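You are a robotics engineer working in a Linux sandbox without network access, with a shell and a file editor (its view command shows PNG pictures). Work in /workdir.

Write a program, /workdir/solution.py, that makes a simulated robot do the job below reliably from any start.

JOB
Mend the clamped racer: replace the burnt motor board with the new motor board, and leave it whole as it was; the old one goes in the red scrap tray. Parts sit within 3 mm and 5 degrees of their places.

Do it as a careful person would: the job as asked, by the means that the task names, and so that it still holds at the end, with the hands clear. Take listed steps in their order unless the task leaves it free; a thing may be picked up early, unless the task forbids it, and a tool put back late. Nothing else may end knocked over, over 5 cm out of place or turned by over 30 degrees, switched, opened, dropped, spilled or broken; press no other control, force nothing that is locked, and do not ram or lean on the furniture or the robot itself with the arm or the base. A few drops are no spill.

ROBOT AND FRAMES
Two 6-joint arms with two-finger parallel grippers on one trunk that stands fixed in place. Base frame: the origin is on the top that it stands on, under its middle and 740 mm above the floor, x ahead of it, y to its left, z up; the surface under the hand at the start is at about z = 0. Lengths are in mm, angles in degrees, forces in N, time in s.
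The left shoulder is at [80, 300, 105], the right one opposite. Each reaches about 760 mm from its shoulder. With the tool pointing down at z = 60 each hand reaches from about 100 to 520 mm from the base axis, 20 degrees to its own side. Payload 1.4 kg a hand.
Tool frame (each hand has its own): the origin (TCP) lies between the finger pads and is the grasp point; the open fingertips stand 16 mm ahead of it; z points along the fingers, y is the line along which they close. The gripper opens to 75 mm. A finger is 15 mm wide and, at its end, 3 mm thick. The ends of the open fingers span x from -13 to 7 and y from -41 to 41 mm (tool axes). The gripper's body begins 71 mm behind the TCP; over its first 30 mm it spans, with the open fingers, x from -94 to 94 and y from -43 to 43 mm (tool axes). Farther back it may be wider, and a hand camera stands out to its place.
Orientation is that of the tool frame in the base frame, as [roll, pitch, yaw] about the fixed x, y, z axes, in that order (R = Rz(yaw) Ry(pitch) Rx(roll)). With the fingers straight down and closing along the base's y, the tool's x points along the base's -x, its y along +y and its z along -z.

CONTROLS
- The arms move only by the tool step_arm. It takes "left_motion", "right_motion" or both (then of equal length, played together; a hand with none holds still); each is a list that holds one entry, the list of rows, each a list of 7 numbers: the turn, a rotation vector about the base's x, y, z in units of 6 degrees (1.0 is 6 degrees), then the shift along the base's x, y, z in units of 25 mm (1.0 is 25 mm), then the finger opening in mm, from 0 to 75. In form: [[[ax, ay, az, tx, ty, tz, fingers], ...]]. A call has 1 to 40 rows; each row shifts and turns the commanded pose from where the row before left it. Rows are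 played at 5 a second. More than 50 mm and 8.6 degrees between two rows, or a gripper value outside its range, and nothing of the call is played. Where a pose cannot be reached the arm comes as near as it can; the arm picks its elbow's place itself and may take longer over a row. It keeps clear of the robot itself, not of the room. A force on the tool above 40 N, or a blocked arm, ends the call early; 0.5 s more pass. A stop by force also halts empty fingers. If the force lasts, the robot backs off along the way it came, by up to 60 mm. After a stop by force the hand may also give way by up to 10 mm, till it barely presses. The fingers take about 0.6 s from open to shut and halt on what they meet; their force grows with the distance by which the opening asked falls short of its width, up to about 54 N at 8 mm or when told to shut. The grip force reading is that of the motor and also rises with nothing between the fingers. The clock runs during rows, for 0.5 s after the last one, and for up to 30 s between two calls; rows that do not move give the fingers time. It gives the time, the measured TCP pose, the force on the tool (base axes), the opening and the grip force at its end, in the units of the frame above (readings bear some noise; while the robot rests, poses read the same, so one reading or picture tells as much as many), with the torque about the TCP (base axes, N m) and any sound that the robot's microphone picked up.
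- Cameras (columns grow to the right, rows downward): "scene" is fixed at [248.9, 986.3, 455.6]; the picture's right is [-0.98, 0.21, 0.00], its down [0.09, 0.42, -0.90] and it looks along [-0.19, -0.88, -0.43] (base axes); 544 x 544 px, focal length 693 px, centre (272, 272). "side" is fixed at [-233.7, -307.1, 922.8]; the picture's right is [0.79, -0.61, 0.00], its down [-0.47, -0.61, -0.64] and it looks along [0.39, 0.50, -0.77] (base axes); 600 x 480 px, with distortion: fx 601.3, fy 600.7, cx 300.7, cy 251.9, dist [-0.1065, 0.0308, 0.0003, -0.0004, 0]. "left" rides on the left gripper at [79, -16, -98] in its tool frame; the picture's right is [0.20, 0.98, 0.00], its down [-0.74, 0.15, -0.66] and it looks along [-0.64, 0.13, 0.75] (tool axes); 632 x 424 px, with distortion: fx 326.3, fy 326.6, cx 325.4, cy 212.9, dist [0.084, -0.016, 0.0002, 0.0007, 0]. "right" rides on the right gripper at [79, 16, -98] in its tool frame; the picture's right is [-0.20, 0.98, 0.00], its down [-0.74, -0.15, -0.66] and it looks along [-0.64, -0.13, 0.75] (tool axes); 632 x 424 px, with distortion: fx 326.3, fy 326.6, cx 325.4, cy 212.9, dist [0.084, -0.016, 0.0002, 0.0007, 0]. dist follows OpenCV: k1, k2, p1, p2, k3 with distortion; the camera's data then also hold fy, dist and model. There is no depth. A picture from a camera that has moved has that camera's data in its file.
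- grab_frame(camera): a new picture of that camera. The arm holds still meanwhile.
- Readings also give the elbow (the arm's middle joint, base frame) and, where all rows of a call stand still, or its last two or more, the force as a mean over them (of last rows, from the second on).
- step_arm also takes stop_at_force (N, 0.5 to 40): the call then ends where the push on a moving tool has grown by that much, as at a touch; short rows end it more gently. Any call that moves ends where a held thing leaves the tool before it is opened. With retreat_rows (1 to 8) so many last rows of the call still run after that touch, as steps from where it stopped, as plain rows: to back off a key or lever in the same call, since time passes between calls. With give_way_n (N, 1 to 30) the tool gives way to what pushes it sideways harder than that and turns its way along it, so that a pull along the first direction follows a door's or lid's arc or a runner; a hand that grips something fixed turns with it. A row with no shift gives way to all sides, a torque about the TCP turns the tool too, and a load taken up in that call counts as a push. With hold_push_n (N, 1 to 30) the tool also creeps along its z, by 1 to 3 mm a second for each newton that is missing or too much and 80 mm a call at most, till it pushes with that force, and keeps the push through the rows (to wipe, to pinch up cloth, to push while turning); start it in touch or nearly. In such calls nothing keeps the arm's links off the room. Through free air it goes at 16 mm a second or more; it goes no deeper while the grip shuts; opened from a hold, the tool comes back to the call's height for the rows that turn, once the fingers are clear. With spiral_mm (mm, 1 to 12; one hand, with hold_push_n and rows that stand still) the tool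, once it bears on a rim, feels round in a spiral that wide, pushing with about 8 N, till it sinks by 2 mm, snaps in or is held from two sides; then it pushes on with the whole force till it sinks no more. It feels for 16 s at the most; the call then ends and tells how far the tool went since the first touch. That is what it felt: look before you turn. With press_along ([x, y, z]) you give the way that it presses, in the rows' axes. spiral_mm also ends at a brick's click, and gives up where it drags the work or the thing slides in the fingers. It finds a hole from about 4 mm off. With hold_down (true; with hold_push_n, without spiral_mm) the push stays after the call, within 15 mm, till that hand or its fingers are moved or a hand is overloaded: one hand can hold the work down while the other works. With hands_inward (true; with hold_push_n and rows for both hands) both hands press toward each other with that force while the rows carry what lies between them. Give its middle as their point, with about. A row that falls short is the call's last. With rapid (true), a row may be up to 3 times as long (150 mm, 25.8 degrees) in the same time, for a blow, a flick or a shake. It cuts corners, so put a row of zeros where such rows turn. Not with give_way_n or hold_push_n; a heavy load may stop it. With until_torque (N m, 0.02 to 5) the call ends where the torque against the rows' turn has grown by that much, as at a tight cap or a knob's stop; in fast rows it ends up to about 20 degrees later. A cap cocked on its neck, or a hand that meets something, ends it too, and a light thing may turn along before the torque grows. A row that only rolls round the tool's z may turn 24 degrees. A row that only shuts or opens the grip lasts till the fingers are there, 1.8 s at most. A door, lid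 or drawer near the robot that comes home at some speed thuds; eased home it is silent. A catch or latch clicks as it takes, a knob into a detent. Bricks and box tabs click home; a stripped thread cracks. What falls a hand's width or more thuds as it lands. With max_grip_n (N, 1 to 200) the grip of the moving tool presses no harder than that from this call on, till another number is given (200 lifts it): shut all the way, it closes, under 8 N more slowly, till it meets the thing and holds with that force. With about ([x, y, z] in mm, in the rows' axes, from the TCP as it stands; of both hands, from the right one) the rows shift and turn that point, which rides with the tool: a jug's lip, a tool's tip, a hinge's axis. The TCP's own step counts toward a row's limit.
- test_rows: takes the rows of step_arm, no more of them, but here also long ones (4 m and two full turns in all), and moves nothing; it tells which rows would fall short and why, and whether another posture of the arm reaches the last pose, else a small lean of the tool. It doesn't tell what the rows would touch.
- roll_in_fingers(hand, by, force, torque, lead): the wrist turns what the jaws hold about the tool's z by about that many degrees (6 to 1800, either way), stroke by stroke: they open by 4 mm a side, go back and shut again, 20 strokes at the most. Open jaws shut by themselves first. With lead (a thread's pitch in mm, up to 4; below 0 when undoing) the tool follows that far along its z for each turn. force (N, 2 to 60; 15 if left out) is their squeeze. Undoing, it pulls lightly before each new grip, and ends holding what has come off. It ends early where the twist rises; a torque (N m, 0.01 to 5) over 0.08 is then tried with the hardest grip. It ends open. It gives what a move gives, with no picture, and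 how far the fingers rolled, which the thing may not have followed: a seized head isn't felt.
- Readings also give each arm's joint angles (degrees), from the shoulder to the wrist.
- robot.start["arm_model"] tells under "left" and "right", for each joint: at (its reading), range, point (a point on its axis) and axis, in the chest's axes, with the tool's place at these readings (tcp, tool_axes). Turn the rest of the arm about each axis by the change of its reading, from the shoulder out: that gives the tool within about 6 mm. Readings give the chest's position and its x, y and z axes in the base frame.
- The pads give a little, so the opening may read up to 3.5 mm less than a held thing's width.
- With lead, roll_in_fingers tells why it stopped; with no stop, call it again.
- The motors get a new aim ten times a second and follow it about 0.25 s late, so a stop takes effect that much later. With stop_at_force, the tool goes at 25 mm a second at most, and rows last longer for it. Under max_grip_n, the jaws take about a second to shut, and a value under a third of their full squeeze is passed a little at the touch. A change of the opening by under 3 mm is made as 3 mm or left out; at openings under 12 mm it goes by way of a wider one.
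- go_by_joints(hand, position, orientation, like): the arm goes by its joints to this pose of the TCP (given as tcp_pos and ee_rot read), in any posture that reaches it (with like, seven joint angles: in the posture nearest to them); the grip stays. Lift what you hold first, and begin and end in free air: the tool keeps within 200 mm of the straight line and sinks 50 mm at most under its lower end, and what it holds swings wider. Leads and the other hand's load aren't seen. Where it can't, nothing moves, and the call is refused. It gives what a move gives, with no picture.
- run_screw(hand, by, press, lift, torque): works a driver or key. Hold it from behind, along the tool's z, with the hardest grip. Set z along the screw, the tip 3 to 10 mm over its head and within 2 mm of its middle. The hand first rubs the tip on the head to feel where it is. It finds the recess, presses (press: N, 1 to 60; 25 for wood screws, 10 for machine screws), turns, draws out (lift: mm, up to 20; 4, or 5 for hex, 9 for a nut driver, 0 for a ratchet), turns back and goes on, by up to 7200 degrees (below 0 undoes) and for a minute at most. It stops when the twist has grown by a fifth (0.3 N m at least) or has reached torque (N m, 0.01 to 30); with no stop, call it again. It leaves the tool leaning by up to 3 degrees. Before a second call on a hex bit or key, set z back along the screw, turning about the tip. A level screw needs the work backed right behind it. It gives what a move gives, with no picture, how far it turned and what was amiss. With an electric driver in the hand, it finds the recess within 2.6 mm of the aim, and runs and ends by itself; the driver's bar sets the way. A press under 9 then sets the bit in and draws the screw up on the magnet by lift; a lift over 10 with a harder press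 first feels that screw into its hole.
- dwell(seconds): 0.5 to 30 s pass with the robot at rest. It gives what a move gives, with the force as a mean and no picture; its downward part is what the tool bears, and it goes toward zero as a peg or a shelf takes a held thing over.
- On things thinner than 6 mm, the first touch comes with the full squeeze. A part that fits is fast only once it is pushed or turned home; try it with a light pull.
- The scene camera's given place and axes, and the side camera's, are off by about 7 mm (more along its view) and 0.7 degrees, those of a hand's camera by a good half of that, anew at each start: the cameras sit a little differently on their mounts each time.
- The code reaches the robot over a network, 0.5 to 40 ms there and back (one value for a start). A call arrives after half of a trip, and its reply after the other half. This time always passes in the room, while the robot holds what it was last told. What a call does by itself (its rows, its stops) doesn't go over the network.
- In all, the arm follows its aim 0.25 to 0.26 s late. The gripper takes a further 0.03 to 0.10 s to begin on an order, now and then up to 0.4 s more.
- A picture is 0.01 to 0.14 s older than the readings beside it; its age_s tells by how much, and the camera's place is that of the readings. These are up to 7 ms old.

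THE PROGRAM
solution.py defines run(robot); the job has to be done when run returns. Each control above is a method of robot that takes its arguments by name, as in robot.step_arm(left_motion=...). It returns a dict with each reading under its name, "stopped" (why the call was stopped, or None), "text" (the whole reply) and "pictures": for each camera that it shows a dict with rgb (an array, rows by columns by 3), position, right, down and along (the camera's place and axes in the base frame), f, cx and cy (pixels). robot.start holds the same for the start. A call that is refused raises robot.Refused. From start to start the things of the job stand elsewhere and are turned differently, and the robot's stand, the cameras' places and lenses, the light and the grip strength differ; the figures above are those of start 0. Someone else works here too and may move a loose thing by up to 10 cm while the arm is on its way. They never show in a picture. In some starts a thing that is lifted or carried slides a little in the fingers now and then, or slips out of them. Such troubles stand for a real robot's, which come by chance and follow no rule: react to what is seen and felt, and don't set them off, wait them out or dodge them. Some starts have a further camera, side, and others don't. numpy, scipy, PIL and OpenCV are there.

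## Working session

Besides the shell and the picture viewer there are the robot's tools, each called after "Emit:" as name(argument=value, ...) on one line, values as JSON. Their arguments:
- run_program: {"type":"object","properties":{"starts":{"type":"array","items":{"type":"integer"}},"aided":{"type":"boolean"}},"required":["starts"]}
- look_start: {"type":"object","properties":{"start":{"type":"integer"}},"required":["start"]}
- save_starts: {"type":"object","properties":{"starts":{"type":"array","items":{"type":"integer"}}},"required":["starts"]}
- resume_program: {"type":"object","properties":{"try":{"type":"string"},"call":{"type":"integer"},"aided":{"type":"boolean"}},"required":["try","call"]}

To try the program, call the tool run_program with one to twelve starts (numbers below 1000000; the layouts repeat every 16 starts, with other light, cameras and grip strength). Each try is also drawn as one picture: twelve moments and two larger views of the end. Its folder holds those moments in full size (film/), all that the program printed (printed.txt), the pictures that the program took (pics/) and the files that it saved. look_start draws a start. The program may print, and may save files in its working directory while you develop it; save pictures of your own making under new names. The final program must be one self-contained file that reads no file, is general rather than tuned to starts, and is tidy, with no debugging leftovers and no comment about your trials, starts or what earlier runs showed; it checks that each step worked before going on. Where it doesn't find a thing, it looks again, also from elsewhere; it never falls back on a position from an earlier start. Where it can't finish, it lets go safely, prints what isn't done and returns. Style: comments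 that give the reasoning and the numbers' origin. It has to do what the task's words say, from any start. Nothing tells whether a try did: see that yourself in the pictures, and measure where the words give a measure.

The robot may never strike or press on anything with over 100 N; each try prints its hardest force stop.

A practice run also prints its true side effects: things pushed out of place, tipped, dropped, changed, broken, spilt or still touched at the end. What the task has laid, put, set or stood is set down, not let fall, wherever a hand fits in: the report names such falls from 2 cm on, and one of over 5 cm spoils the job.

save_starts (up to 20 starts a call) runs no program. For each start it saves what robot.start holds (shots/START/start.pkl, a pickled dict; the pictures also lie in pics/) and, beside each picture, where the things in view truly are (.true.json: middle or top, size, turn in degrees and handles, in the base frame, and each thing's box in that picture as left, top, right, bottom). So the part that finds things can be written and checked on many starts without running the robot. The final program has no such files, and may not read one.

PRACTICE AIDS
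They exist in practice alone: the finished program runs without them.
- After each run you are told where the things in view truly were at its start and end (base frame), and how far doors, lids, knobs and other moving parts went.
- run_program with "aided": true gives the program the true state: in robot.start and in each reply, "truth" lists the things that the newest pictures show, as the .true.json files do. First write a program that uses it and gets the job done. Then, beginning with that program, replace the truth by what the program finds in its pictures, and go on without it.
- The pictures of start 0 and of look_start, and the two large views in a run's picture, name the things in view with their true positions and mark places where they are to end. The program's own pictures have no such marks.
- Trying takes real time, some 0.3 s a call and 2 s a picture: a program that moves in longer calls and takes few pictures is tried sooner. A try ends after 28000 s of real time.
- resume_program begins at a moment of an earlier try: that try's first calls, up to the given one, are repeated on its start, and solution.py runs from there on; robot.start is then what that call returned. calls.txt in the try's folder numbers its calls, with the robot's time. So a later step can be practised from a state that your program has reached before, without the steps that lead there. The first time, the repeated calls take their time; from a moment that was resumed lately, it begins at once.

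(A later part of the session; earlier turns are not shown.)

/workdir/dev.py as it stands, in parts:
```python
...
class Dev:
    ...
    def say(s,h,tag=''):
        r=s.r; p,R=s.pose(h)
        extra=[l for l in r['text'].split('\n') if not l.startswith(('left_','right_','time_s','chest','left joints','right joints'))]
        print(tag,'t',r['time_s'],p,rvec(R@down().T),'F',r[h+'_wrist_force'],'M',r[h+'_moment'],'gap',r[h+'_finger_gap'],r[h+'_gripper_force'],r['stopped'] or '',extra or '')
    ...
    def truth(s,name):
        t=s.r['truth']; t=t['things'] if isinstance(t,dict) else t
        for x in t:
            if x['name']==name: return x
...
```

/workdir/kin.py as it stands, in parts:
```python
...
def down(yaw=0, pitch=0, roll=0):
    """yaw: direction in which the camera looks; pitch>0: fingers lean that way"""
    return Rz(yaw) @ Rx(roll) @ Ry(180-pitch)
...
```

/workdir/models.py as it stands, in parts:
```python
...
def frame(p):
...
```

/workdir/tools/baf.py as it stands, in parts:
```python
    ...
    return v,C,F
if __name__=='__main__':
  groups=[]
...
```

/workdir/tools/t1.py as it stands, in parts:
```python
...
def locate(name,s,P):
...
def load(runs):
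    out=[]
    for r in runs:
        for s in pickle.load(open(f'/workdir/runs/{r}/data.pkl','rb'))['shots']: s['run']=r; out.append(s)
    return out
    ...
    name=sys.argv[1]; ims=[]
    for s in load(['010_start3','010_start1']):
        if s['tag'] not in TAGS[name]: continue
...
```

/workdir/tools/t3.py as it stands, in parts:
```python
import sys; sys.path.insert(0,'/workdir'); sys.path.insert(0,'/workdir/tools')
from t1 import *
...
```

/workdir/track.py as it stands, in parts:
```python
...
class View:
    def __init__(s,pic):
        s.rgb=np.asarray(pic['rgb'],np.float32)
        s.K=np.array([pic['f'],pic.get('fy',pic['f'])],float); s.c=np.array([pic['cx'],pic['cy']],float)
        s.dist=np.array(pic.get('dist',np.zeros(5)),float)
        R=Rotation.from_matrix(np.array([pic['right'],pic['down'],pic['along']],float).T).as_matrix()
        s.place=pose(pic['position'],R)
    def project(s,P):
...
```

View /tmp/m.png

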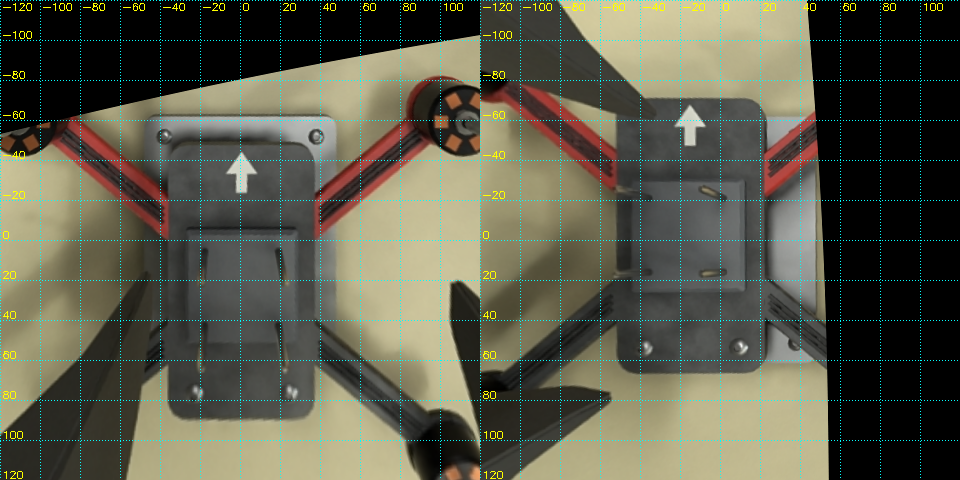

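```bash
mkdir -p /workdir/src; cd /workdir/src; cat > a_geometry.py <<'E'
"""Replace the burnt motor board of the clamped racer.

The racer carries a stack on four posts: motor board, flight controller, canopy. The program
takes the stack apart, lays the burnt board in the red tray and builds the stack up again round
the new board.

The arms' readings are some degrees off and the posts leave under a millimetre of play, so every
grasp and every fit is steered by the hand's own camera: outline models of the things are laid
over the picture, and the same sightings correct the readings of the joints.

Lengths are in mm, angles in degrees, forces in N. A pose is a 4 x 4 matrix.
"""
import cv2
import numpy as np
from scipy.ndimage import gaussian_filter1d
from scipy.optimize import lsq_linear
from scipy.spatial import ConvexHull
from scipy.spatial.transform import Rotation


class Mishap(Exception):
    """A step did not work, but may work at another attempt."""


class GiveUp(Exception):
    """The job cannot be finished."""


# ---------------------------------------------------------------------------------- geometry

DOWN = np.diag([-1.0, 1.0, -1.0])   # fingers down, closing along y, camera looking toward +x
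CORNERS = ((1, 1), (-1, 1), (-1, -1), (1, -1))


def turn(vector):
    return cv2.Rodrigues(np.radians(np.array(vector, float)))[0]


def turn_of(matrix):
    return np.degrees(cv2.Rodrigues(np.ascontiguousarray(matrix[:3, :3]))[0].ravel())


def pose(position=(0, 0, 0), axes=None, yaw=0.0):
    out = np.eye(4)
    out[:3, :3] = turn([0, 0, yaw]) if axes is None else turn([0, 0, yaw]) @ axes
    out[:3, 3] = position
    return out


def inverse(T):
    return pose(-T[:3, :3].T @ T[:3, 3], T[:3, :3].T)


def apply(T, points):
    return np.asarray(points, float) @ T[:3, :3].T + T[:3, 3]


def raised(T, height):
    return pose([0, 0, height]) @ T


def moved(T, step, pivot):
    """T shifted by step[:3] and turned by step[3:6] about the pivot."""
    R = turn(step[3:6])
    return pose(pivot + step[:3] + R @ (T[:3, 3] - pivot), R @ T[:3, :3])


def difference(T, base):
    """The shift and the turn that take base to T."""
    return np.r_[T[:3, 3] - base[:3, 3], turn_of(T[:3, :3] @ base[:3, :3].T)]


def yaw_of(T):
    return float(np.degrees(np.arctan2(T[1, 0] - T[0, 1], T[0, 0] + T[1, 1])))


def tilt_of(T):
    return float(np.degrees(np.arccos(np.clip(T[2, 2], -1, 1))))


def levelled(T):
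    return pose(T[:3, 3], yaw=yaw_of(T))


def wrap(angle):
    return (angle + 180) % 360 - 180


def length(vectors):
    return np.linalg.norm(vectors, axis=-1)


def rectangle(x0, x1, y0, y1, z=0.0):
    return np.array([(x0, y0, z), (x1, y0, z), (x1, y1, z), (x0, y1, z)], float)


def disc(x, y, radius, z=0.0):
    a = np.radians(np.arange(0, 360, 30))
    return np.c_[x + radius * np.cos(a), y + radius * np.sin(a), np.full(len(a), z)]


def rounded(half_x, half_y, radius, z=0.0):
    """A rectangle with round corners."""
    return np.array([(sx * (half_x - radius) + radius * np.cos(a),
                      sy * (half_y - radius) + radius * np.sin(a), z)
                     for k, (sx, sy) in enumerate(CORNERS)
                     for a in np.radians(90 * k + np.array([0, 45, 90]))])


def arrow(tip, neck, tail, wing, shaft, z):
    """An arrow that points along -x: three places along it and two half widths."""
    side = [(neck, wing), (neck, shaft), (tail, shaft)]
    return np.array([(tip, 0, z)] + [(x, y, z) for x, y in side]
                    + [(x, -y, z) for x, y in side[::-1]], float)


def prism(polygon, z0, z1):
    return np.vstack([np.c_[polygon[:, :2], np.full(len(polygon), z)] for z in (z0, z1)])


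class Solid:
    """A convex body, which hides what lies behind it and stands in the hand's way."""

    def __init__(self, *points):
        self.points = np.vstack(points)
        self.planes = np.unique(ConvexHull(self.points).equations.round(4), axis=0)


E
cat > b_models.py <<'E'
# ------------------------------------------------------------------------------- the things

# Hue, the half width of its range and the least saturation of each paint.
HUES = {'red': (2, 16, 0.40), 'orange': (20, 14, 0.45), 'green': (128, 42, 0.22),
        'blue': (220, 26, 0.28), 'purple': (280, 32, 0.22)}

# For each kind of outline, a mix of red, green and blue that is higher inside it than outside.
MIXES = {'red': (1, -1.15, 0), 'orange': (1, -0.3, -0.7), 'green': (-1, 1, 0), 'blue': (-1, 0, 1),
         'purple': (0.5, -1, 0.5), 'hole': (0, 0, -1), 'rib': (0, 0, -1), 'strip': (-1, 1.15, 0),
         'white on grey': (0.5, 0.5, 0), 'white on green': (0.6, 0, 0.4),
         'white on purple': (0, 1, 0), 'finger': (-0.33, -0.33, -0.33)}

POST_PITCH = 15.25   # the posts stand on the usual 30.5 mm square
POST_TOP = 67.0      # above the table, as are the parts' seats


class Outline:
    """An edge to look for: a flat polygon or, with bulky, the silhouette of a convex body.

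    inner and outer name the paint that must show on either side; sides picks some of a
    polygon's sides; reach (pixels) limits the search where a like edge lies close by.
    """

    def __init__(self, points, kind, bulky=False, inner=None, outer=None, sides=None, reach=99):
        self.points = np.array(points, float)
        self.kind, self.bulky, self.inner, self.outer = kind, bulky, inner, outer
        self.sides, self.reach = sides, reach

    def lifted(self, height):
        return Outline(self.points + [0, 0, height], self.kind, self.bulky, self.inner,
                       self.outer, self.sides, self.reach)


class Thing:
    """A thing's model, and where it was last seen.

    Its origin is the middle of its underside and its x points to the racer's tail. patches are
    (polygon, weight) on its top face, positive where its paint shows. Turned by symmetry
    degrees it serves as well. All sizes were measured in the hand cameras' pictures.
    """

    def __init__(self, name, paint, half, height, outlines, solids, patches, symmetry=360):
        self.name, self.paint, self.half, self.height = name, paint, np.array(half), height
        self.outlines, self.solids, self.patches = outlines, solids, patches
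        self.symmetry = symmetry
        self.lettering = None
        self.sighting = None   # (arm, its joint readings, the pose in its tool frame)
        self.trusted = False   # nothing is known to have moved it since

    def note(self, arm, angles, T):
        """Keep the pose as the arm saw it, so that a later calibration corrects it too."""
        self.sighting = (arm, angles, inverse(arm.true_pose(angles)) @ T)

    @property
    def pose(self):
        arm, angles, in_tool = self.sighting
        return arm.true_pose(angles) @ in_tool


class Part(Thing):
    """A part of the stack. seat: its underside's height there; tips: how far above its
    underside the fingertips hold it; grasps: the hand's possible yaws against it."""

    def __init__(self, *model, seat, tips, grasps, symmetry=360):
        super().__init__(*model, symmetry)
        self.seat, self.tips, self.grasps = seat, tips, grasps
        self.width = 2 * self.half[1]
        self.opening = min(self.width + 18, 75)   # 9 mm of room for each finger

    def grasp(self, yaw):
        """The tool's pose in the part's frame; the fingertips are 16 mm ahead of the TCP."""
        return pose([0, 0, self.tips + 16], DOWN, yaw)


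def holes(radius, paint):
    return [Outline(disc(sx * POST_PITCH, sy * POST_PITCH, radius, 10), 'hole', outer=paint,
                    reach=4) for sx, sy in CORNERS]


def face_patches(half):
    return [(rounded(half + 6, half + 6, 3), -0.4), (rounded(half, half, 3), 0.5)]


# Boards are held 3 mm above their underside, so that the fingertips stay off what lies below.
def motor_board(name, outlines, patches, symmetry):
    edge = rounded(21, 21, 3)
    outlines = [Outline(prism(edge, 7.5, 10), 'blue', True, 'blue')] + holes(1.75, 'blue') + outlines
    return Part(name, 'blue', (21, 21), 10, outlines, [Solid(prism(edge, 0, 10))],
                face_patches(21) + patches, seat=44, tips=3, grasps=(0, 90, 180, 270),
                symmetry=symmetry)


def burnt_board():
    return motor_board('burnt motor board', [], [(disc(0, 0, 9), -1)], 90)


def new_board():
    ribs = [Outline(rectangle(s * 8, s * 17.5, y - 0.7, y + 0.7, 10), 'rib', sides=[0, 2], reach=3)
            for s in (1, -1) for y in range(-8, 9, 4)]
    board = motor_board('new motor board', ribs, [(rectangle(-2.5, 2.5, -13.5, 13.5), -1)], 360)
    # Only its lettering, "4 x 45 A", tells which way round it lies. One sign to a millimetre,
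    # as read from the racer's nose.
    board.lettering = np.array([[' +#'.index(sign) for sign in row] for row in LETTERING], float)
    return board


LETTERING = ('  +#+        +# +###   +#+  ',
             ' +##+ ++ +  +## +#+    ###  ',
             ' #+#+ +##+  #+# +###+ +#+#+ ',
             '+###+  ##  +###+  +#+ +###+ ',
             '+++#+ +##+ +++#++++#+ ##++#+',
             '   +  +  +    +  +++  +   ++')


def flight_controller():
    body = prism(rounded(20, 20, 3), 0, 10)
    mark = arrow(-12.75, 0.1, 11.3, 9.3, 3.2, 10)
    outlines = [Outline(body, 'purple', True, 'purple'),
                Outline(mark, 'white on purple', outer='purple')] + holes(1.95, 'purple')
    return Part('flight controller', 'purple', (20, 20), 10, outlines, [Solid(body)],
                face_patches(20) + [(mark, -2.5)], seat=54, tips=3, grasps=(0, 90, 180, 270))


def canopy():
    body = np.vstack([prism(rounded(27, 27, 3.5), 0, 30.6), rounded(23.25, 23.25, 2.25, 36)])
    mark = arrow(-11.95, 0.1, 10.55, 8.75, 3.0, 36)
    outlines = [Outline(body, 'green', True, 'green'), Outline(mark, 'white on green', outer='green')]
    camera = Solid(prism(rectangle(-44, -27, -11, 11), 10, 32))
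    # With its camera it is 70 mm long, too long for the fingers: it is only taken across.
    return Part('canopy', 'green', (27, 27), 36, outlines, [Solid(body), camera],
                face_patches(24) + [(mark, -2.5)], seat=40, tips=12, grasps=(0, 180))


def scrap_tray():
    body = np.vstack([rounded(52, 67, 10, 0), rounded(55, 70, 13, 25)])
    walls = [rectangle(s * 47, s * 55, -70, 70) for s in (1, -1)]
    walls += [rectangle(-55, 55, s * 62, s * 70) for s in (1, -1)]
    solids = [Solid(prism(rectangle(-52, 52, -67, 67), 0, TRAY_FLOOR))]
    solids += [Solid(prism(wall, 0, 25)) for wall in walls]
    return Thing('scrap tray', 'red', (55, 70), 25, [Outline(body, 'red', True, 'red')], solids,
                 [(rounded(70, 85, 20), -0.6), (rounded(55, 70, 13), 0.5)], 180)


TRAY_FLOOR = 4.0


def racer_frame():
    """The frame in its clamp; the origin is on the table, under the stack's middle."""
    outlines = [Outline(arrow(-55.1, -45.8, -37.8, 6.8, 2.35, 40), 'white on grey')]
    solids = [Solid(prism(rounded(62, 48, 6), 0, 6)), Solid(prism(rounded(58, 31, 10), 37, 40)),
              Solid(prism(rectangle(-23.5, 23.5, -23.5, 23.5), 40, 44))]
    for sx, sy in CORNERS:
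        x, y = 72 * sx, 86 * sy   # a motor, at the end of an arm that points at the middle
        along = pose(yaw=np.degrees(np.arctan2(y, x)))
        beam = apply(along, prism(rectangle(30, 112, -6.6, 6.6), 35.1, 39.9))
        solids += [Solid(beam), Solid(prism(disc(x, y, 14), 35, 56.4)),
                   Solid(prism(disc(x, y, 2.2), 56.4, 70)),
                   Solid(prism(disc(sx * POST_PITCH, sy * POST_PITCH, 1.5), 44, POST_TOP))]
        outlines += [Outline(apply(pose([x, y, 0], yaw=yaw), rectangle(6.7, 11.8, -2.4, 2.4, 56.45)),
                             'orange', inner='orange', reach=5) for yaw in range(30, 360, 60)]
        if sx < 0:   # the front arms are red, with a dark strip along them
            strip = apply(along, rectangle(50, 92, -3.05, 3.05, 40.4))
            outlines += [Outline(beam, 'red', True, 'red'),
                         Outline(strip, 'strip', outer='red', sides=[0, 2])]
    return Thing('racer', None, (86, 100), 70, outlines, solids, [])


def finger_outlines(gap):
    """The edges of the open fingers that the hand's camera sees, in the tool frame."""
    out = []
    for s in (1, -1):
        front = [(7, 0, 16), (7, 2.76, 16), (7, 7.54, -11), (7, 17.97, -36), (7, 0, -36)]
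        inside = [(7, 0, 16), (-4.85, 0, 16), (-29, 0, -15), (7, 0, -15)]
        for points, sides in ((front, [0, 1, 2]), (inside, [0, 1])):
            out.append(Outline([(x, s * (gap / 2 + d), z) for x, d, z in points], 'finger',
                               sides=sides))
    return out


# A finger's sections from the tip back: z and the least x in the tool frame, and its thickness.
FINGER_SECTIONS = ((16, -5, 3), (-11, -27, 7.5), (-40, -62, 20), (-62, -90, 29))


def hand_solids(gap):
    """The fingers and the gripper's body in the tool frame, 1 mm larger than they are."""
    out = [Solid(prism(rectangle(-94, 25, -70, 70), -62, -72))]
    for s in (1, -1):
        layers = [rectangle(x - 1, 8, s * (gap / 2 - 1), s * (gap / 2 + thick + 1), z + 1)
                  for z, x, thick in FINGER_SECTIONS]
        out += [Solid(*layers[:2]), Solid(*layers[1:])]
    return out


def hand_probes(gap):
    """Points round the hand and its camera, in the tool frame, to test the room it needs."""
    points = [(along, s * (gap / 2 + thick), z) for z, x, thick in FINGER_SECTIONS
              for along in (x, x / 2, 7) for s in (1, -1)]
    points += [(x, y, -71) for x in (-94, 0, 47, 94) for y in (-43, 0, 43)]
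    return np.array(points + [(112, y, -85) for y in (-35, 0, 35)], float)


E
cat > c_vision.py <<'E'
# ------------------------------------------------------------------------------------ seeing

def likeness(rgb, paint):
    """How well each pixel shows the paint, from 0 to 1; hue hardly changes with the light."""
    flat = np.ascontiguousarray(rgb, np.float32).reshape(-1, 1, 3)
    hue, saturation, value = cv2.cvtColor(flat, cv2.COLOR_RGB2HSV).reshape(-1, 3).T
    middle, width, least = HUES[paint]
    saturation = saturation * value / (value + 8)   # grain makes near black look coloured
    return (np.clip((width - np.abs(wrap(hue - middle))) / 8 + 0.5, 0, 1)
            * np.clip((saturation - least) / 0.12 + 0.5, 0, 1)
            * np.clip((value - 16) / 10, 0, 1)).reshape(rgb.shape[:-1])


def camera_pose(picture):
    axes = np.array([picture['right'], picture['down'], picture['along']], float).T
    return pose(picture['position'], Rotation.from_matrix(axes).as_matrix())


def planes_of(solids, T):
    return [solid.planes @ inverse(T) for solid in solids]


class View:
    """A picture of a hand's camera, with the place it was taken from."""

    def __init__(self, arm, picture):
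        self.arm, self.angles, self.gap = arm, arm.angles, arm.gap
        self.rgb = np.asarray(picture['rgb'], np.float32)
        self.focal = np.array([picture['f'], picture.get('fy', picture['f'])], float)
        self.centre = np.array([picture['cx'], picture['cy']], float)
        self.lens = np.array(picture.get('dist', np.zeros(5)), float)
        self.hand = hand_solids(self.gap)
        self.refresh()

    def refresh(self):
        """Take up the arm's newest calibration."""
        self.tool = self.arm.true_pose(self.angles)
        self.place = self.tool @ self.arm.mount
        self.eye, self.to_camera = self.place[:3, 3], inverse(self.place)
        self.fingers = planes_of(self.hand, self.tool)

    def project(self, points):
        P = apply(self.to_camera, points)
        x, y = (P[..., k] / np.maximum(P[..., 2], 1.0) for k in (0, 1))
        k1, k2, p1, p2, k3 = self.lens
        r2 = np.minimum(x * x + y * y, 2.5)   # the polynomial folds back far outside the picture
        k = 1 + r2 * (k1 + r2 * (k2 + r2 * k3))
        return np.stack([x * k + 2 * p1 * x * y + p2 * (r2 + 2 * x * x),
                         y * k + 2 * p2 * x * y + p1 * (r2 + 2 * y * y)], -1) * self.focal + self.centre

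    def ground(self, pixel, z):
        """Where a pixel's ray comes down to height z, or None."""
        flat = np.reshape((pixel - self.centre) / self.focal, (1, 1, 2))
        ray = self.place[:3, :3] @ np.r_[cv2.undistortPoints(flat, np.eye(3), self.lens).ravel(), 1]
        return self.eye + ray * (z - self.eye[2]) / ray[2] if ray[2] < -0.1 else None

    def sample(self, pixels, image=None):
        pixels = pixels.astype(np.float32)
        return cv2.remap(self.rgb if image is None else image, pixels[..., 0], pixels[..., 1],
                         cv2.INTER_LINEAR)

    def shows(self, points, screens):
        """Which points lie in the picture with none of the screens (sets of planes) in front."""
        pixels = self.project(points)
        seen = np.all((pixels > 4) & (pixels < np.array(self.rgb.shape[1::-1]) - 5), -1)
        seen &= apply(self.to_camera, points)[..., 2] > 20
        rays = points[seen] - self.eye
        free = np.ones(len(rays), bool)
        for planes in screens:
            # Clip each ray by the planes. They are set 0.3 mm in, or a body would hide its skin.
            speed = rays @ planes[:, :3].T
            at = -(planes @ np.r_[self.eye, 1] + 0.3) / np.where(speed == 0, 1e-9, speed)
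            free &= np.where(speed < 0, at, 0).max(1).clip(0) >= np.where(speed < 0, 1, at).min(1).clip(None, 1)
        seen[seen] = free
        return seen


def trace(view, outline, T):
    """Points about 3 pixels apart along an outline: in the model's frame and in the picture,
    the inward normal there, and the share of a full step that each stands for."""
    P = apply(view.to_camera @ T, outline.points)
    flat = P[:, :2] / np.maximum(P[:, 2:], 10)
    ring = np.arange(len(P))
    if outline.bulky:
        ring = cv2.convexHull(flat.astype(np.float32), returnPoints=False).ravel()
    following = np.roll(ring, -1)
    sense = np.sign(np.sum(flat[ring, 0] * flat[following, 1] - flat[ring, 1] * flat[following, 0]))
    if outline.sides is not None:
        ring, following = ring[outline.sides], following[outline.sides]
    steps = length(flat[following] - flat[ring]) * view.focal[0] / 3
    counts = np.clip(np.round(steps - 0.5), 1, 80).astype(int)
    first, last = (outline.points[np.repeat(k, counts)] for k in (ring, following))
    points = first + (last - first) * np.concatenate([np.arange(1, n + 1) / (n + 1) for n in counts])[:, None]
    pixels = view.project(apply(T, points))
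    along = view.project(apply(T, points + 0.01 * (last - first))) - pixels
    normals = sense * np.c_[-along[:, 1], along[:, 0]] / (length(along)[:, None] + 1e-12)
    return points, pixels, normals, np.repeat(np.minimum(steps / counts, 1), counts)


def find_edges(view, outline, pixels, normals, reach):
    """The best edge along each normal, to a fraction of a pixel, and the trust in it (0 to 1)."""
    reach = min(reach, outline.reach)
    offsets = np.arange(-reach - 3, reach + 3.01, 0.5)
    line = pixels[:, None] + offsets[:, None] * normals[:, None]
    beside = np.c_[-normals[:, 1], normals[:, 0]][:, None]
    rgb = sum(view.sample(line + k * beside) for k in (-1, 0, 1)) / 3
    slope = 2 * gaussian_filter1d(rgb @ np.float32(MIXES[outline.kind]), 1.6, axis=1, order=1)
    contrast = slope / (gaussian_filter1d(rgb.max(2), 4, axis=1) + 15)
    score = np.minimum(contrast, 0.25 + 0.1 * contrast)   # among clear edges, nearness decides
    for paint, shift in ((outline.inner, -5), (outline.outer, 5)):
        if paint:
            score = score * np.roll(likeness(rgb, paint), shift, 1)
    peak = (slope >= np.roll(slope, 1, 1)) & (slope > np.roll(slope, -1, 1)) & (np.abs(offsets) <= reach)
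    best = np.argmax(np.where(peak, score * (1 - 0.5 * (offsets / reach) ** 2), -1), 1)
    rows, best = np.arange(len(best)), best.clip(1, len(offsets) - 2)
    a, b, c = (slope[rows, best + k] for k in (-1, 0, 1))
    offset = offsets[best] + 0.5 * np.clip(0.5 * (a - c) / np.minimum(a - 2 * b + c, -1e-6), -1, 1)
    return (pixels + offset[:, None] * normals,
            np.clip((score[rows, best] * peak[rows, best] - 0.015) / 0.06, 0, 1))


class Fit:
    """A model laid over a picture, by robust least squares on the distances to its edges.

    The pose starts at start (else at guess) and is drawn toward guess, which is good to about
    shift mm and tilt degrees. reaches are the search widths in pixels, round by round.
    Results: pose, spread (its covariance), match (the share of the outline in view that has an
    edge within a pixel) and amount (that outline's length in steps of 3 pixels).
    """

    def __init__(self, view, outlines, solids, screens, guess, shift, tilt, start=None,
                 reaches=(10, 7, 5, 4, 3, 2, 2), pivot=None):
        pivot = guess[:3, 3] if pivot is None else pivot
        # Blur makes all outlines of one kind look a little larger or smaller, by about half a
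        # pixel; that is fitted as well, so that it is not taken for nearness.
        kinds = sorted({outline.kind for outline in outlines})
        prior = np.diag(1 / np.r_[[shift] * 3, [tilt] * 3, [0.5] * len(kinds)] ** 2)
        state = np.zeros(6 + len(kinds))
        if start is not None:
            state[:6] = difference(start, guess)
        self.pose, self.spread, self.match, self.amount = guess, None, 0.0, 0.0
        for reach in reaches:
            T = moved(guess, state, pivot)
            found = self.edges(view, outlines, T, screens + planes_of(solids, T), reach, kinds)
            if found is None:
                return
            points, targets, normals, trust, share, kind = found
            for k in range(4):
                world = apply(moved(guess, state, pivot), points)
                pixels = view.project(world)
                slope = np.stack([((view.project(world + 0.01 * axis) - pixels) * normals).sum(1) / 0.01
                                  for axis in np.eye(3)], 1)
                jacobian = np.c_[slope, np.radians(np.cross(world - pivot - state[:3], slope)), kind]
                miss = ((targets - pixels) * normals).sum(1) - kind @ state[6:]
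                scale = max(0.45, reach / (3 + k))
                weighted = jacobian.T * trust * share / (1 + (miss / scale) ** 2) ** 2 / (2 * scale) ** 2
                firmness = weighted @ jacobian + prior
                state = state + np.linalg.solve(firmness, weighted @ miss - prior @ state)
        self.pose, self.spread = moved(guess, state, pivot), np.linalg.inv(firmness)[:6, :6]
        self.amount = share[(np.abs(miss) < 1) & (trust > 0.2)].sum()
        self.match = self.amount / share.sum()

    @staticmethod
    def edges(view, outlines, T, screens, reach, kinds):
        traces = [trace(view, outline, T) for outline in outlines]
        seen = view.shows(apply(T, np.vstack([points for points, *_ in traces])), screens)
        masks = np.split(seen, np.cumsum([len(points) for points, *_ in traces]))
        found = []
        for outline, traced, mask in zip(outlines, traces, masks):
            if mask.any():
                points, pixels, normals, share = (values[mask] for values in traced)
                targets, trust = find_edges(view, outline, pixels, normals, reach)
                kind = np.eye(len(kinds))[[kinds.index(outline.kind)] * len(points)]
                found.append((points, targets, normals, trust, share, kind))
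        return [np.concatenate(column) for column in zip(*found)] if found else None


def match_face(view, thing, guess, span, yaws, screens):
    """Slide and turn the thing's top face over the picture, within span mm of the guess.
    Returns the best pose and its score, which is 1 for a perfect match."""
    cell = max(thing.half) / 24
    size = int(1.35 * length(thing.half) / cell)
    steps = np.arange(-size - int(span / cell), size + int(span / cell) + 1) * cell
    X, Y = np.meshgrid(steps, steps)
    points = apply(guess, np.stack([X, Y, np.full_like(X, thing.height)], -1))
    paint = likeness(view.sample(view.project(points)), thing.paint)
    plane = np.float32((paint - 0.4) * view.shows(points, screens))   # what is hidden counts 0
    results = []
    for yaw in yaws:
        face = np.zeros((2 * size + 1, 2 * size + 1), np.float32)
        for polygon, weight in thing.patches:
            corners = (apply(pose(yaw=yaw), polygon)[:, :2] / cell + size) * 16
            cv2.fillPoly(face, [corners.round().astype(np.int32)], float(weight), shift=4)
        scores = cv2.matchTemplate(plane, cv2.GaussianBlur(face, (0, 0), 0.8), cv2.TM_CCORR)
        _, score, _, (column, row) = cv2.minMaxLoc(scores)
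        results.append((score / (0.6 * face[face > 0].sum() - 0.4 * face[face < 0].sum()),
                        steps[column + size], steps[row + size], yaw))
    score, x, y, yaw = max(results)
    return guess @ pose([x, y, 0], yaw=yaw), score


def read_lettering(view, thing, T):
    """T, turned by half a turn if the lettering reads better that way round."""
    rows, columns = thing.lettering.shape
    Y, X = np.meshgrid((columns - 1) / 2 - np.arange(columns), (rows - 1) / 2 - np.arange(rows))
    red = view.sample(view.project(apply(T, np.stack([X, Y, np.full_like(X, thing.height)], -1))))[..., 0]
    return T if np.sum((red - red[::-1, ::-1]) * thing.lettering) >= 0 else T @ pose(yaw=180)


def paint_spots(view, thing, floor):
    """The places, on a floor of that height, of patches of the thing's paint and rough size."""
    mask = np.uint8(likeness(cv2.blur(view.rgb, (3, 3)), thing.paint) > 0.5)
    mask = cv2.morphologyEx(mask, cv2.MORPH_CLOSE, np.ones((5, 5), np.uint8))
    _, _, stats, centres = cv2.connectedComponentsWithStats(mask)
    out = []
    for area, pixel in sorted(zip(stats[1:, 4], centres[1:]), key=lambda blob: -blob[0])[:8]:
        point = view.ground(pixel, floor + 0.8 * thing.height)
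        if point is None or length(point - view.eye) > SIGHT:
            continue
        distance = length(point - view.eye)
        expected = 4 * thing.half.prod() * (view.eye[2] - point[2]) / distance
        # Fingers may hide most of it; its sides and the picture's rim make it look larger.
        if 0.25 < area * (distance / view.focal[0]) ** 2 / expected < 6:
            out.append(np.r_[point[:2], floor])
    return out


SIGHT = 560   # farther off, a board is under 25 pixels wide


E
cat > d_arm.py <<'E'
# ------------------------------------------------------------------------------------ moving

class Arm:
    """One arm. Poses given to it and by it are true ones, as far as its calibration goes."""

    def __init__(self, robot, side):
        self.robot, self.side = robot, side
        model, chest = robot.start['arm_model'][side], np.array(robot.start['chest position'])
        self.joints = [k for k, axis in enumerate(model['axis']) if np.any(axis)]
        self.zero, axes, points, ranges = (np.array(model[key], float)[self.joints]
                                           for key in ('at', 'axis', 'point', 'range'))
        self.axes, self.points = axes / length(axes)[:, None], points + chest
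        self.limits = ranges + [2, -2]   # friction puts the command a little beyond the reading
        self.end = pose(np.array(model['tcp']) + chest,
                        Rotation.from_matrix(np.array(model['tool_axes']).T).as_matrix())
        self.base = self.points[0, :2]
        self.offsets = np.zeros(6)   # true joint angles less the read ones
        self.order = 75.0            # the opening last asked for
        self.load = None             # the part in the fingers
        self.read(robot.start)
        self.given_mount = inverse(self.chain(self.angles)[0]) @ camera_pose(robot.start['pictures'][side])
        self.mount = self.given_mount

    def chain(self, angles, in_tool=np.eye(4)):
        """The pose of the tool, or of a frame fixed to it, and its change with each joint."""
        T, axes, points = np.eye(4), [], []
        for axis, point, angle in zip(self.axes, self.points, angles - self.zero):
            axes.append(T[:3, :3] @ axis)
            points.append(apply(T, point))
            R = turn(axis * angle)
            T = T @ pose(point - R @ point, R)
        T = T @ self.end @ in_tool
        return T, np.c_[np.radians(np.cross(axes, T[:3, 3] - points)), axes].T

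    def solve(self, T, angles, offsets, limits):
        """Joint readings for a pose. At a joint's limit the tool leans and keeps its place."""
        weights = np.array([1, 1, 1, 0.4, 0.4, 0.4])
        angles = np.clip(angles, *limits.T)
        for _ in range(30):
            now, jacobian = self.chain(angles + offsets)
            step = lsq_linear(jacobian * weights[:, None], difference(T, now) * weights,
                              np.clip(limits.T - angles, -20, 20), method='bvls').x
            angles = angles + step
            if np.abs(step).max() < 0.01:
                break
        return angles

    def true_pose(self, angles):
        return self.chain(angles + self.offsets)[0]

    @property
    def tool(self):
        return self.true_pose(self.angles)

    def bearing(self, places):
        away = np.asarray(places)[..., :2] - self.base
        return np.degrees(np.arctan2(away[..., 1], away[..., 0]))

    def posture(self, T):
        """Joint readings for a pose with the fingers roughly down, wherever the arm is now."""
        bearing = self.bearing(T[:3, 3])
        wrist = wrap(yaw_of(T @ pose(axes=DOWN)) - bearing)
        seed = np.r_[bearing * self.axes[0, 2], self.zero[1:5], wrist * self.axes[5, 2]]
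        return self.solve(T, seed, self.offsets, self.limits)

    def take_reading(self, T, angles):
        """The joint angles are given coarsely; refine them by the tool's pose as it was read."""
        self.angles = self.solve(T, angles, 0, self.limits + [-30, 30])

    def read(self, reply):
        axes = Rotation.from_euler('xyz', reply[self.side + '_ee_rot'], degrees=True).as_matrix()
        self.take_reading(pose(reply[self.side + '_tcp_pos'], axes),
                          np.array(reply[self.side + '_joint angles'], float)[self.joints])
        self.gap, self.squeeze = reply[self.side + '_finger_gap'], reply[self.side + '_gripper_force']
        self.reply = reply

    def look(self):
        picture = self.robot.grab_frame(camera=self.side)['pictures'][self.side]
        self.take_reading(camera_pose(picture) @ inverse(self.given_mount), self.angles)
        return View(self, picture)

    def grips(self, part):
        """Whether the gap fits the part; the pads make it read up to 3.5 mm less."""
        return part.width - 4 < self.gap < part.width + 0.2 and self.squeeze > 5

    def play(self, steps, **options):
        """Play steps (shift in mm, turn in degrees); returns why they were stopped, if so."""
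        rows = [[*map(float, np.r_[step[3:] / 6, step[:3] / 25]), float(self.order)] for step in steps]
        for first in range(0, len(rows), 40):
            try:
                self.read(self.robot.step_arm(**{self.side + '_motion': [rows[first:first + 40]]},
                                              **options))
            except self.robot.Refused as refusal:
                raise Mishap(f'a move was refused: {refusal}')
            if self.load and not self.grips(self.load):
                lost, self.load = self.load, None
                lost.note(self, self.angles, self.tool @ lost.sighting[2])
                lost.trusted = False
                raise Mishap(f'the {lost.name} left the fingers')
            if self.reply['stopped']:
                break
        return self.reply['stopped']

    def path(self, goal, pace):
        """Poses along the straight line to the goal, each with its joint readings as a seed.
        The turn follows the joints, so the wrist goes the way round that its limits allow."""
        start, end = self.tool, self.posture(goal)
        count = int(np.ceil(max(length(goal[:3, 3] - start[:3, 3]) / pace, 1,
                                np.abs(end - self.angles)[[0, 5]].sum() / 6,
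                                length(difference(goal, start)[3:]) / 6)))
        shares = np.arange(1, count + 1)[:, None] / count
        seeds = self.angles + shares * (end - self.angles)
        places = start[:3, 3] + shares * (goal[:3, 3] - start[:3, 3])
        return [(pose(place, self.true_pose(seed)[:3, :3]), seed) for place, seed in zip(places, seeds)]

    def follow(self, path, **options):
        """Rows are steps from the commanded pose, which friction keeps a little apart from the
        read one; stepping by the change of the reading wanted keeps that lead."""
        poses = [self.chain(self.angles)[0]]
        poses += [self.chain(self.solve(T, seed, self.offsets, self.limits))[0] for T, seed in path]
        steps = []
        for before, after in zip(poses, poses[1:]):
            step = difference(after, before)
            parts = int(max(length(step[:3]) / 45, length(step[3:]) / 8)) + 1   # a row's limits
            steps += [step / parts] * parts
        return self.play(steps, **options)

    def glide(self, goal, pace=25, **options):
        """Go straight to the goal, at pace mm to a row of 0.2 s."""
        return self.follow(self.path(goal, pace), **options)

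    def settle(self, goal, within, pace=25):
        """Go to the goal, and repeat for what friction leaves over."""
        for _ in range(3):
            stopped = self.glide(goal, pace)
            if stopped:
                raise Mishap(f'the {self.side} hand was stopped: {stopped}')
            if length(goal[:3, 3] - self.tool[:3, 3]) < within:
                break

    def lower(self, goal, force, beyond=0.0):
        """Go down to the goal, or that far beyond, until something is touched. Returns how high
        above the goal the hand is then. Friction can pass for a touch, so a stop short of the
        goal only counts when a second push gets no farther."""
        height = self.tool[2, 3] - goal[2, 3]
        for _ in range(4):
            stopped = self.glide(raised(goal, -beyond), 4, stop_at_force=force)
            before, height = height, self.tool[2, 3] - goal[2, 3]
            if height < 1.5 or (stopped and height > before - 1):
                break
        return height

    def set_fingers(self, opening):
        self.order = opening
        self.play([np.zeros(6)] * 3)

    def calibrate_mount(self, views):
        """Find the camera's true place on the hand from the fingers, which it always sees.
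        Its given axes are good to 0.4 degrees, its given place only to several mm."""
        fits = [(view, Fit(view, finger_outlines(view.gap), [], [], view.tool, 6, 0.4,
                           reaches=(30, 25, 20, 12, 8, 5, 3, 2), pivot=view.eye)) for view in views]
        best = max(fit.match for _, fit in fits)
        if best > 0.6:
            steps = [difference(inverse(fit.pose) @ view.place, self.mount)
                     for view, fit in fits if fit.match > 0.85 * best]
            self.mount = moved(self.mount, np.median(steps, 0), self.mount[:3, 3])
        return best > 0.6


class Calibration:
    """The constant errors of both arms' joint readings, found from what the cameras see: the
    clamped racer never moves, and it and all loose things stand level at a known height."""

    def __init__(self, arms):
        self.arms, self.sightings, self.racer = arms, [], None

    def add(self, view, fit, floor=None):
        """Take in a fit of the racer or, with its floor's height, of a loose thing."""
        if floor is None and self.racer is None:
            self.racer = pose([*fit.pose[:2, 3], 0], yaw=yaw_of(fit.pose))
        # Backlash and sag add about 1 mm and 0.3 degrees, which tells more at a distance.
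        slack = 1 + length(fit.pose[:3, 3] - view.eye) / 300
        spread = fit.spread + np.diag([slack ** 2] * 3 + [0.4 ** 2] * 3)
        rows = [0, 1, 2, 3, 4, 5] if floor is None else [2, 3, 4]
        whiten = np.linalg.inv(np.linalg.cholesky(spread[np.ix_(rows, rows)])) @ np.eye(6)[rows]
        self.sightings.append((view.arm, view.angles, inverse(view.tool) @ fit.pose, floor, whiten))
        for _ in range(3):
            self.improve()
        view.refresh()

    def improve(self):
        """One step of robust least squares on 12 joint errors and the racer's x, y and yaw."""
        prior = np.diag([1 / 2.5] * 12 + [1e-3] * 3)   # the errors are a few degrees
        left, right = [prior], [-prior @ np.r_[self.arms[0].offsets, self.arms[1].offsets, 0, 0, 0]]
        for arm, angles, in_tool, floor, whiten in self.sightings:
            T, jacobian = arm.chain(angles + arm.offsets, in_tool)
            rows, first = np.zeros((6, 15)), 6 * self.arms.index(arm)
            rows[:, first:first + 6] = jacobian
            if floor is None:
                rows[[0, 1, 5], [12, 13, 14]] = -1
            true = self.racer if floor is None else pose([*T[:2, 3], floor], yaw=yaw_of(T))
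            miss = whiten @ difference(true, T)
            weight = (1 + np.mean(miss ** 2) / 4) ** -0.5
            left.append(weight * whiten @ rows)
            right.append(weight * miss)
        step = np.linalg.lstsq(np.vstack(left), np.concatenate(right), rcond=None)[0]
        for k, arm in enumerate(self.arms):
            arm.offsets = arm.offsets + step[6 * k:6 * k + 6]
        if self.racer is not None:
            self.racer = moved(self.racer, np.r_[step[12:14], 0, 0, 0, step[14]], self.racer[:3, 3])


E
cd ..; python - <<'E'
import sys; sys.path.insert(0,'/workdir/tools')
from t1 import *
P=pickle.load(open('P.pkl','rb'))
acc=[]
for s in load(['010_start3','010_start1']):
    if s['tag']!='new': continue
    F=locate('new',s,P)
    Y,X=np.meshgrid(13.5-np.arange(28),2.5-np.arange(6))
    a=F['v'].sample(F['v'].project(apply(F['T'],np.stack([X,Y,X*0+10],-1))))[...,0]
    acc.append((a-a.min())/(np.percentile(a,97)-a.min()))
m=np.median(acc,0)
for r in m: print(repr(''.join(' +#'[int(v>0.3)+int(v>0.65)] for v in r)))
E
```

```text
'  #+          +# ###+   +#+ '
' +#+  ++ +    ##+##+    ### '
'+##+  +###   ###+###+  +### '
'#+##   ##+  +###+++##  ####+'
'+###  +###  +###+#+##  ##+##'
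'  ++  ++ +     + +##   #  ++'
```

```bash
cd /workdir/src; python - <<'E'
s=open('b_models.py').read()
a=s.index("LETTERING = ("); b=s.index("def flight_controller")
s=s[:a]+"""LETTERING = ('  #+          +# ###+   +#+ ',
             ' +#+  ++ +    ##+##+    ### ',
             '+##+  +###   ###+###+  +### ',
             '#+##   ##+  +###+++##  ####+',
             '+###  +###  +###+#+##  ##+##',
             '  ++  ++ +     + +##   #  ++')


"""+s[b:]
a=s.index("def hand_probes")
s=s[:a]+'''def hand_probes(gap):
    """Points round the hand and its camera, in the tool frame, to test the room it needs."""
    levels, backs, thicknesses = np.array(FINGER_SECTIONS[::-1], float).T
    points = []
    for z in range(16, -62, -13):   # each slice is taken as wide as it is at its top
        back, thick = (np.interp(z - 13, levels, values) for values in (backs, thicknesses))
        points += [(x, s * (gap / 2 + thick), z) for s in (1, -1)
                   for x in np.linspace(back, 7, int((7 - back) / 14) + 2)]
    points += [(x, y, -62) for x in (-94, 0, 47, 94) for y in (-43, 0, 43)]
    return np.array(points + [(112, y, -75) for y in (-35, 0, 35)], float)


'''
s=s.replace('''    @property
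    def pose(self):
        arm, angles, in_tool = self.sighting
        return arm.true_pose(angles) @ in_tool
''','''    @property
    def in_hand(self):
        return self.sighting[2]

    @property
    def pose(self):
        arm, angles, in_tool = self.sighting
        return arm.true_pose(arm.angles if arm.load is self else angles) @ in_tool
''')
s=s.replace('''    """A part of the stack. seat: its underside's height there; tips: how far above its
    underside the fingertips hold it; grasps: the hand's possible yaws against it."""

    def __init__(self, *model, seat, tips, grasps, symmetry=360):
        super().__init__(*model, symmetry)
        self.seat, self.tips, self.grasps = seat, tips, grasps
''','''    """A part of the stack. seat: its underside's height there; entry: the height from which
    on it fits closely; tips: how far above its underside the fingertips hold it; grasps: the
    hand's possible yaws against it."""

    def __init__(self, *model, seat, entry, tips, grasps, symmetry=360):
        super().__init__(*model, symmetry)
        self.seat, self.entry, self.tips, self.grasps = seat, entry, tips, grasps
''')
s=s.replace("seat=44, tips=3, grasps=(0, 90, 180, 270),\n                symmetry=symmetry)","seat=44, entry=POST_TOP, tips=3,\n                grasps=(0, 90, 180, 270), symmetry=symmetry)")
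s=s.replace("seat=54, tips=3, grasps=(0, 90, 180, 270))","seat=54, entry=POST_TOP, tips=3,\n                grasps=(0, 90, 180, 270))")
s=s.replace("seat=40, tips=12,","seat=40, entry=44, tips=12,")
open('b_models.py','w').write(s)
s=open('d_arm.py').read()
s=s.replace('''                lost, self.load = self.load, None
                lost.note(self, self.angles, self.tool @ lost.sighting[2])
                lost.trusted = False
                raise Mishap(f'the {lost.name} left the fingers')
''','''                raise Mishap(f'the {self.unload().name} left the fingers')
''')
s=s.replace('''    def play(self''','''    def unload(self):
        """The part is no longer held; where it lies now has to be seen."""
        part = self.load
        part.note(self, self.angles, part.pose)
        part.trusted, self.load = False, None
        return part

    def play(self''')
open('d_arm.py','w').write(s)
E
cat > e_table.py <<'E'
# --------------------------------------------------------------------------- room on the table

class Table:
    """A map of how high things stand, to choose grasps, places and ways that touch nothing."""

    CELL = 4.0
    ORIGIN = np.array([-100.0, -660.0])

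    def __init__(self, arms):
        X, Y = np.meshgrid(np.arange(190), np.arange(330))
        self.places = self.ORIGIN + self.CELL * np.stack([X, Y], -1)
        self.bare = np.zeros(X.shape, bool)
        self.tints = {}
        # The robot's own mast, on the origin, and the arms' feet, with their plates.
        self.robot = 400.0 * (length(self.places) < 48)
        for arm in arms:
            away = np.abs(self.places - arm.base)
            self.robot += 400.0 * (length(away) < 50) + 8.0 * np.all(away < [40, 105], -1)

    def colours(self, view):
        """The tint of the table's cells in a view (logs of red and of blue over green, which
        shadows leave alone) and how far from the camera they are; endless if out of sight."""
        points = np.dstack([self.places, np.zeros(self.bare.shape)])
        rgb = view.sample(view.project(points), cv2.blur(view.rgb, (5, 5))) + 4
        distance = np.where(view.shows(points, view.fingers), length(points - view.eye), np.inf)
        return np.log(rgb[..., [0, 2]] / rgb[..., [1]]), distance

    def learn(self, views):
        """Most of what a camera sees near by is table, which tells its tint in that camera."""
        near = [tint[distance < 400] for tint, distance in map(self.colours, views)]
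        self.tints[views[0].arm] = np.median(np.vstack(near), 0)

    def note(self, view):
        tint, distance = self.colours(view)
        self.bare |= (length(tint - self.tints[view.arm]) < 0.1) & (distance < SIGHT)

    def note_under(self, part):
        self.bare |= length(self.places - part.pose[:2, 3]) < length(part.half) + 10

    def known(self, things):
        """The heights of the modelled things alone."""
        heights = np.zeros(self.bare.shape, np.float32)
        for thing in things:
            T = thing.pose
            for solid in thing.solids:
                points, layer = apply(T, solid.points), np.zeros_like(heights)
                cells = np.int32(np.round((points[:, :2] - self.ORIGIN) / self.CELL))
                cv2.fillConvexPoly(layer, cv2.convexHull(cells), float(points[:, 2].max()))
                heights = np.maximum(heights, layer)
        return heights

    def heights(self, things):
        """All heights. What was never seen bare is taken to rise from its rim as steeply as the
        leaflet on its stand does, 1.5 mm for each mm."""
        known = self.known(things)
        depth = self.distances(self.bare | (known > 0))
        return np.maximum(np.maximum(known, self.robot), 1.5 * np.maximum(depth - self.CELL, 0))

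    def distances(self, mask):
        return cv2.distanceTransform(np.uint8(~mask), cv2.DIST_L2, 5) * self.CELL

    def at(self, image, places):
        cells = np.float32((places - self.ORIGIN) / self.CELL)
        return cv2.remap(np.float32(image), cells[..., 0], cells[..., 1], cv2.INTER_LINEAR)

    def room(self, heights, probes, places, yaws):
        """The least room sideways (places by yaws) of probes, whose z is their true height."""
        out = np.full((len(places), len(yaws)), np.inf)
        for z in np.unique(probes[:, 2].round()):
            free = self.distances(heights > z)
            ring = probes[probes[:, 2].round() == z]
            for k, yaw in enumerate(yaws):
                points = places[:, None] + apply(pose(yaw=yaw), ring)[:, :2]
                out[:, k] = np.minimum(out[:, k], self.at(free, points).min(1))
        return out - self.CELL / 2


def strain(arm, places, yaws):
    """A cost (places by yaws of the tool) for working there with the fingers down. Beyond
    415 mm the hand cannot be both upright and clear of the table; the wrist turns 118 degrees
    either way, of which some are kept for corrections."""
    radius = length(places - arm.base)[:, None]
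    wrist = np.abs(wrap(np.asarray(yaws)[None] - arm.bearing(places)[:, None]))
    cost = (np.maximum(radius - 260, 0) / 80) ** 2 + (np.maximum(170 - radius, 0) / 30) ** 2
    return np.where((radius < 415) & (wrist < 106), cost + (wrist / 90) ** 4, np.inf)


def crowding(room):
    """A cost for having less than 30 mm of room, and a high one for having none."""
    return (np.maximum(30 - room, 0) / 14) ** 2 + 20 * (room < 2)


E
cat > f_job.py <<'E'
# ----------------------------------------------------------------------------------- the job

STACK, TRAY, TABLE = 'on the racer', 'in the tray', 'on the table'

# Places to look round from, for the left hand (the right one's are their mirror image): x, y, z
# of the TCP and its yaw. They lie nearer to the robot than the hands start, and well above the
# racer. The fingers lean 20 degrees forward, so that they hide less of the table.
LOOKOUTS = ((200, 330, 150, 70), (200, 330, 170, 0), (200, 330, 150, -85), (190, 180, 180, -90),
            (190, 150, 180, -30))
REST = (225, 320, 130, 0)


def mirrored(arm, x, y, z, yaw, lean=0):
    side = np.sign(arm.base[1])
    return pose([x, side * y, z], turn([0, -lean, 0]) @ DOWN, side * yaw)


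class Job:
    def __init__(self, robot):
        self.arms = [Arm(robot, 'left'), Arm(robot, 'right')]
        self.calibration, self.table = Calibration(self.arms), Table(self.arms)
        self.racer, self.tray = racer_frame(), scrap_tray()
        self.burnt, self.new = burnt_board(), new_board()
        self.controller, self.canopy = flight_controller(), canopy()
        self.things = [self.racer, self.tray, self.burnt, self.new, self.controller, self.canopy]
        self.stack = [self.burnt, self.controller, self.canopy]
        self.fitter = None     # the arm that works on the racer
        self.working = None    # the arm that is away from its resting place
        self.shunned = []      # places where setting down did not work
        self.steps = [(self.canopy, TABLE), (self.controller, TABLE), (self.burnt, TRAY),
                      (self.new, STACK), (self.controller, STACK), (self.canopy, STACK)]

    # ---- seeing things

    def others(self, *left_out):
        """The things whose place is known."""
        return [thing for thing in self.things if thing.trusted and thing not in left_out]

    def screens(self, view, *left_out):
        return view.fingers + [planes for thing in self.others(*left_out)
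                               for planes in planes_of(thing.solids, thing.pose)]

    def seat(self, height):
        """The level pose at that height over the stack's middle."""
        return levelled(self.racer.pose @ pose([0, 0, height]))

    def fit_racer(self, view, guess, shift, tilt, starts):
        """Fit the frame, with the top part on it, from one start after the other."""
        outlines = self.racer.outlines + [outline.lifted(part.seat) for part in self.stack[-1:]
                                          for outline in part.outlines if outline.kind != 'hole']
        solids = self.racer.solids + [Solid(solid.points + [0, 0, part.seat])
                                      for part in self.stack for solid in part.solids]
        screens, fits = self.screens(view, self.racer, *self.stack), []
        for start in starts:
            fits.append(Fit(view, outlines, solids, screens, guess, shift, tilt, start))
            if fits[-1].match > 0.8:
                break
        fit = max(fits, key=lambda fit: fit.match * fit.amount, default=None)
        return fit if fit and fit.match > 0.6 and fit.amount > 40 else None

    def note_racer(self, view, fit):
        for thing, height in [(self.racer, 0)] + [(part, part.seat) for part in self.stack]:
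            thing.note(view.arm, view.angles, fit.pose @ pose([0, 0, height]))
            thing.trusted = True

    def see_racer(self, view):
        """Sight the racer near where it is known to be."""
        guess = self.calibration.racer
        laden = view.arm.load is not None

        def starts():
            yield guess
            for part in [] if laden else self.stack[-1:]:
                face, _ = match_face(view, part, raised(guess, part.seat), 50, range(-9, 10, 3),
                                     view.fingers)
                yield raised(face, -part.seat)
            for sx, sy in CORNERS:
                yield pose([3 * sx, 3 * sy, 0]) @ guess

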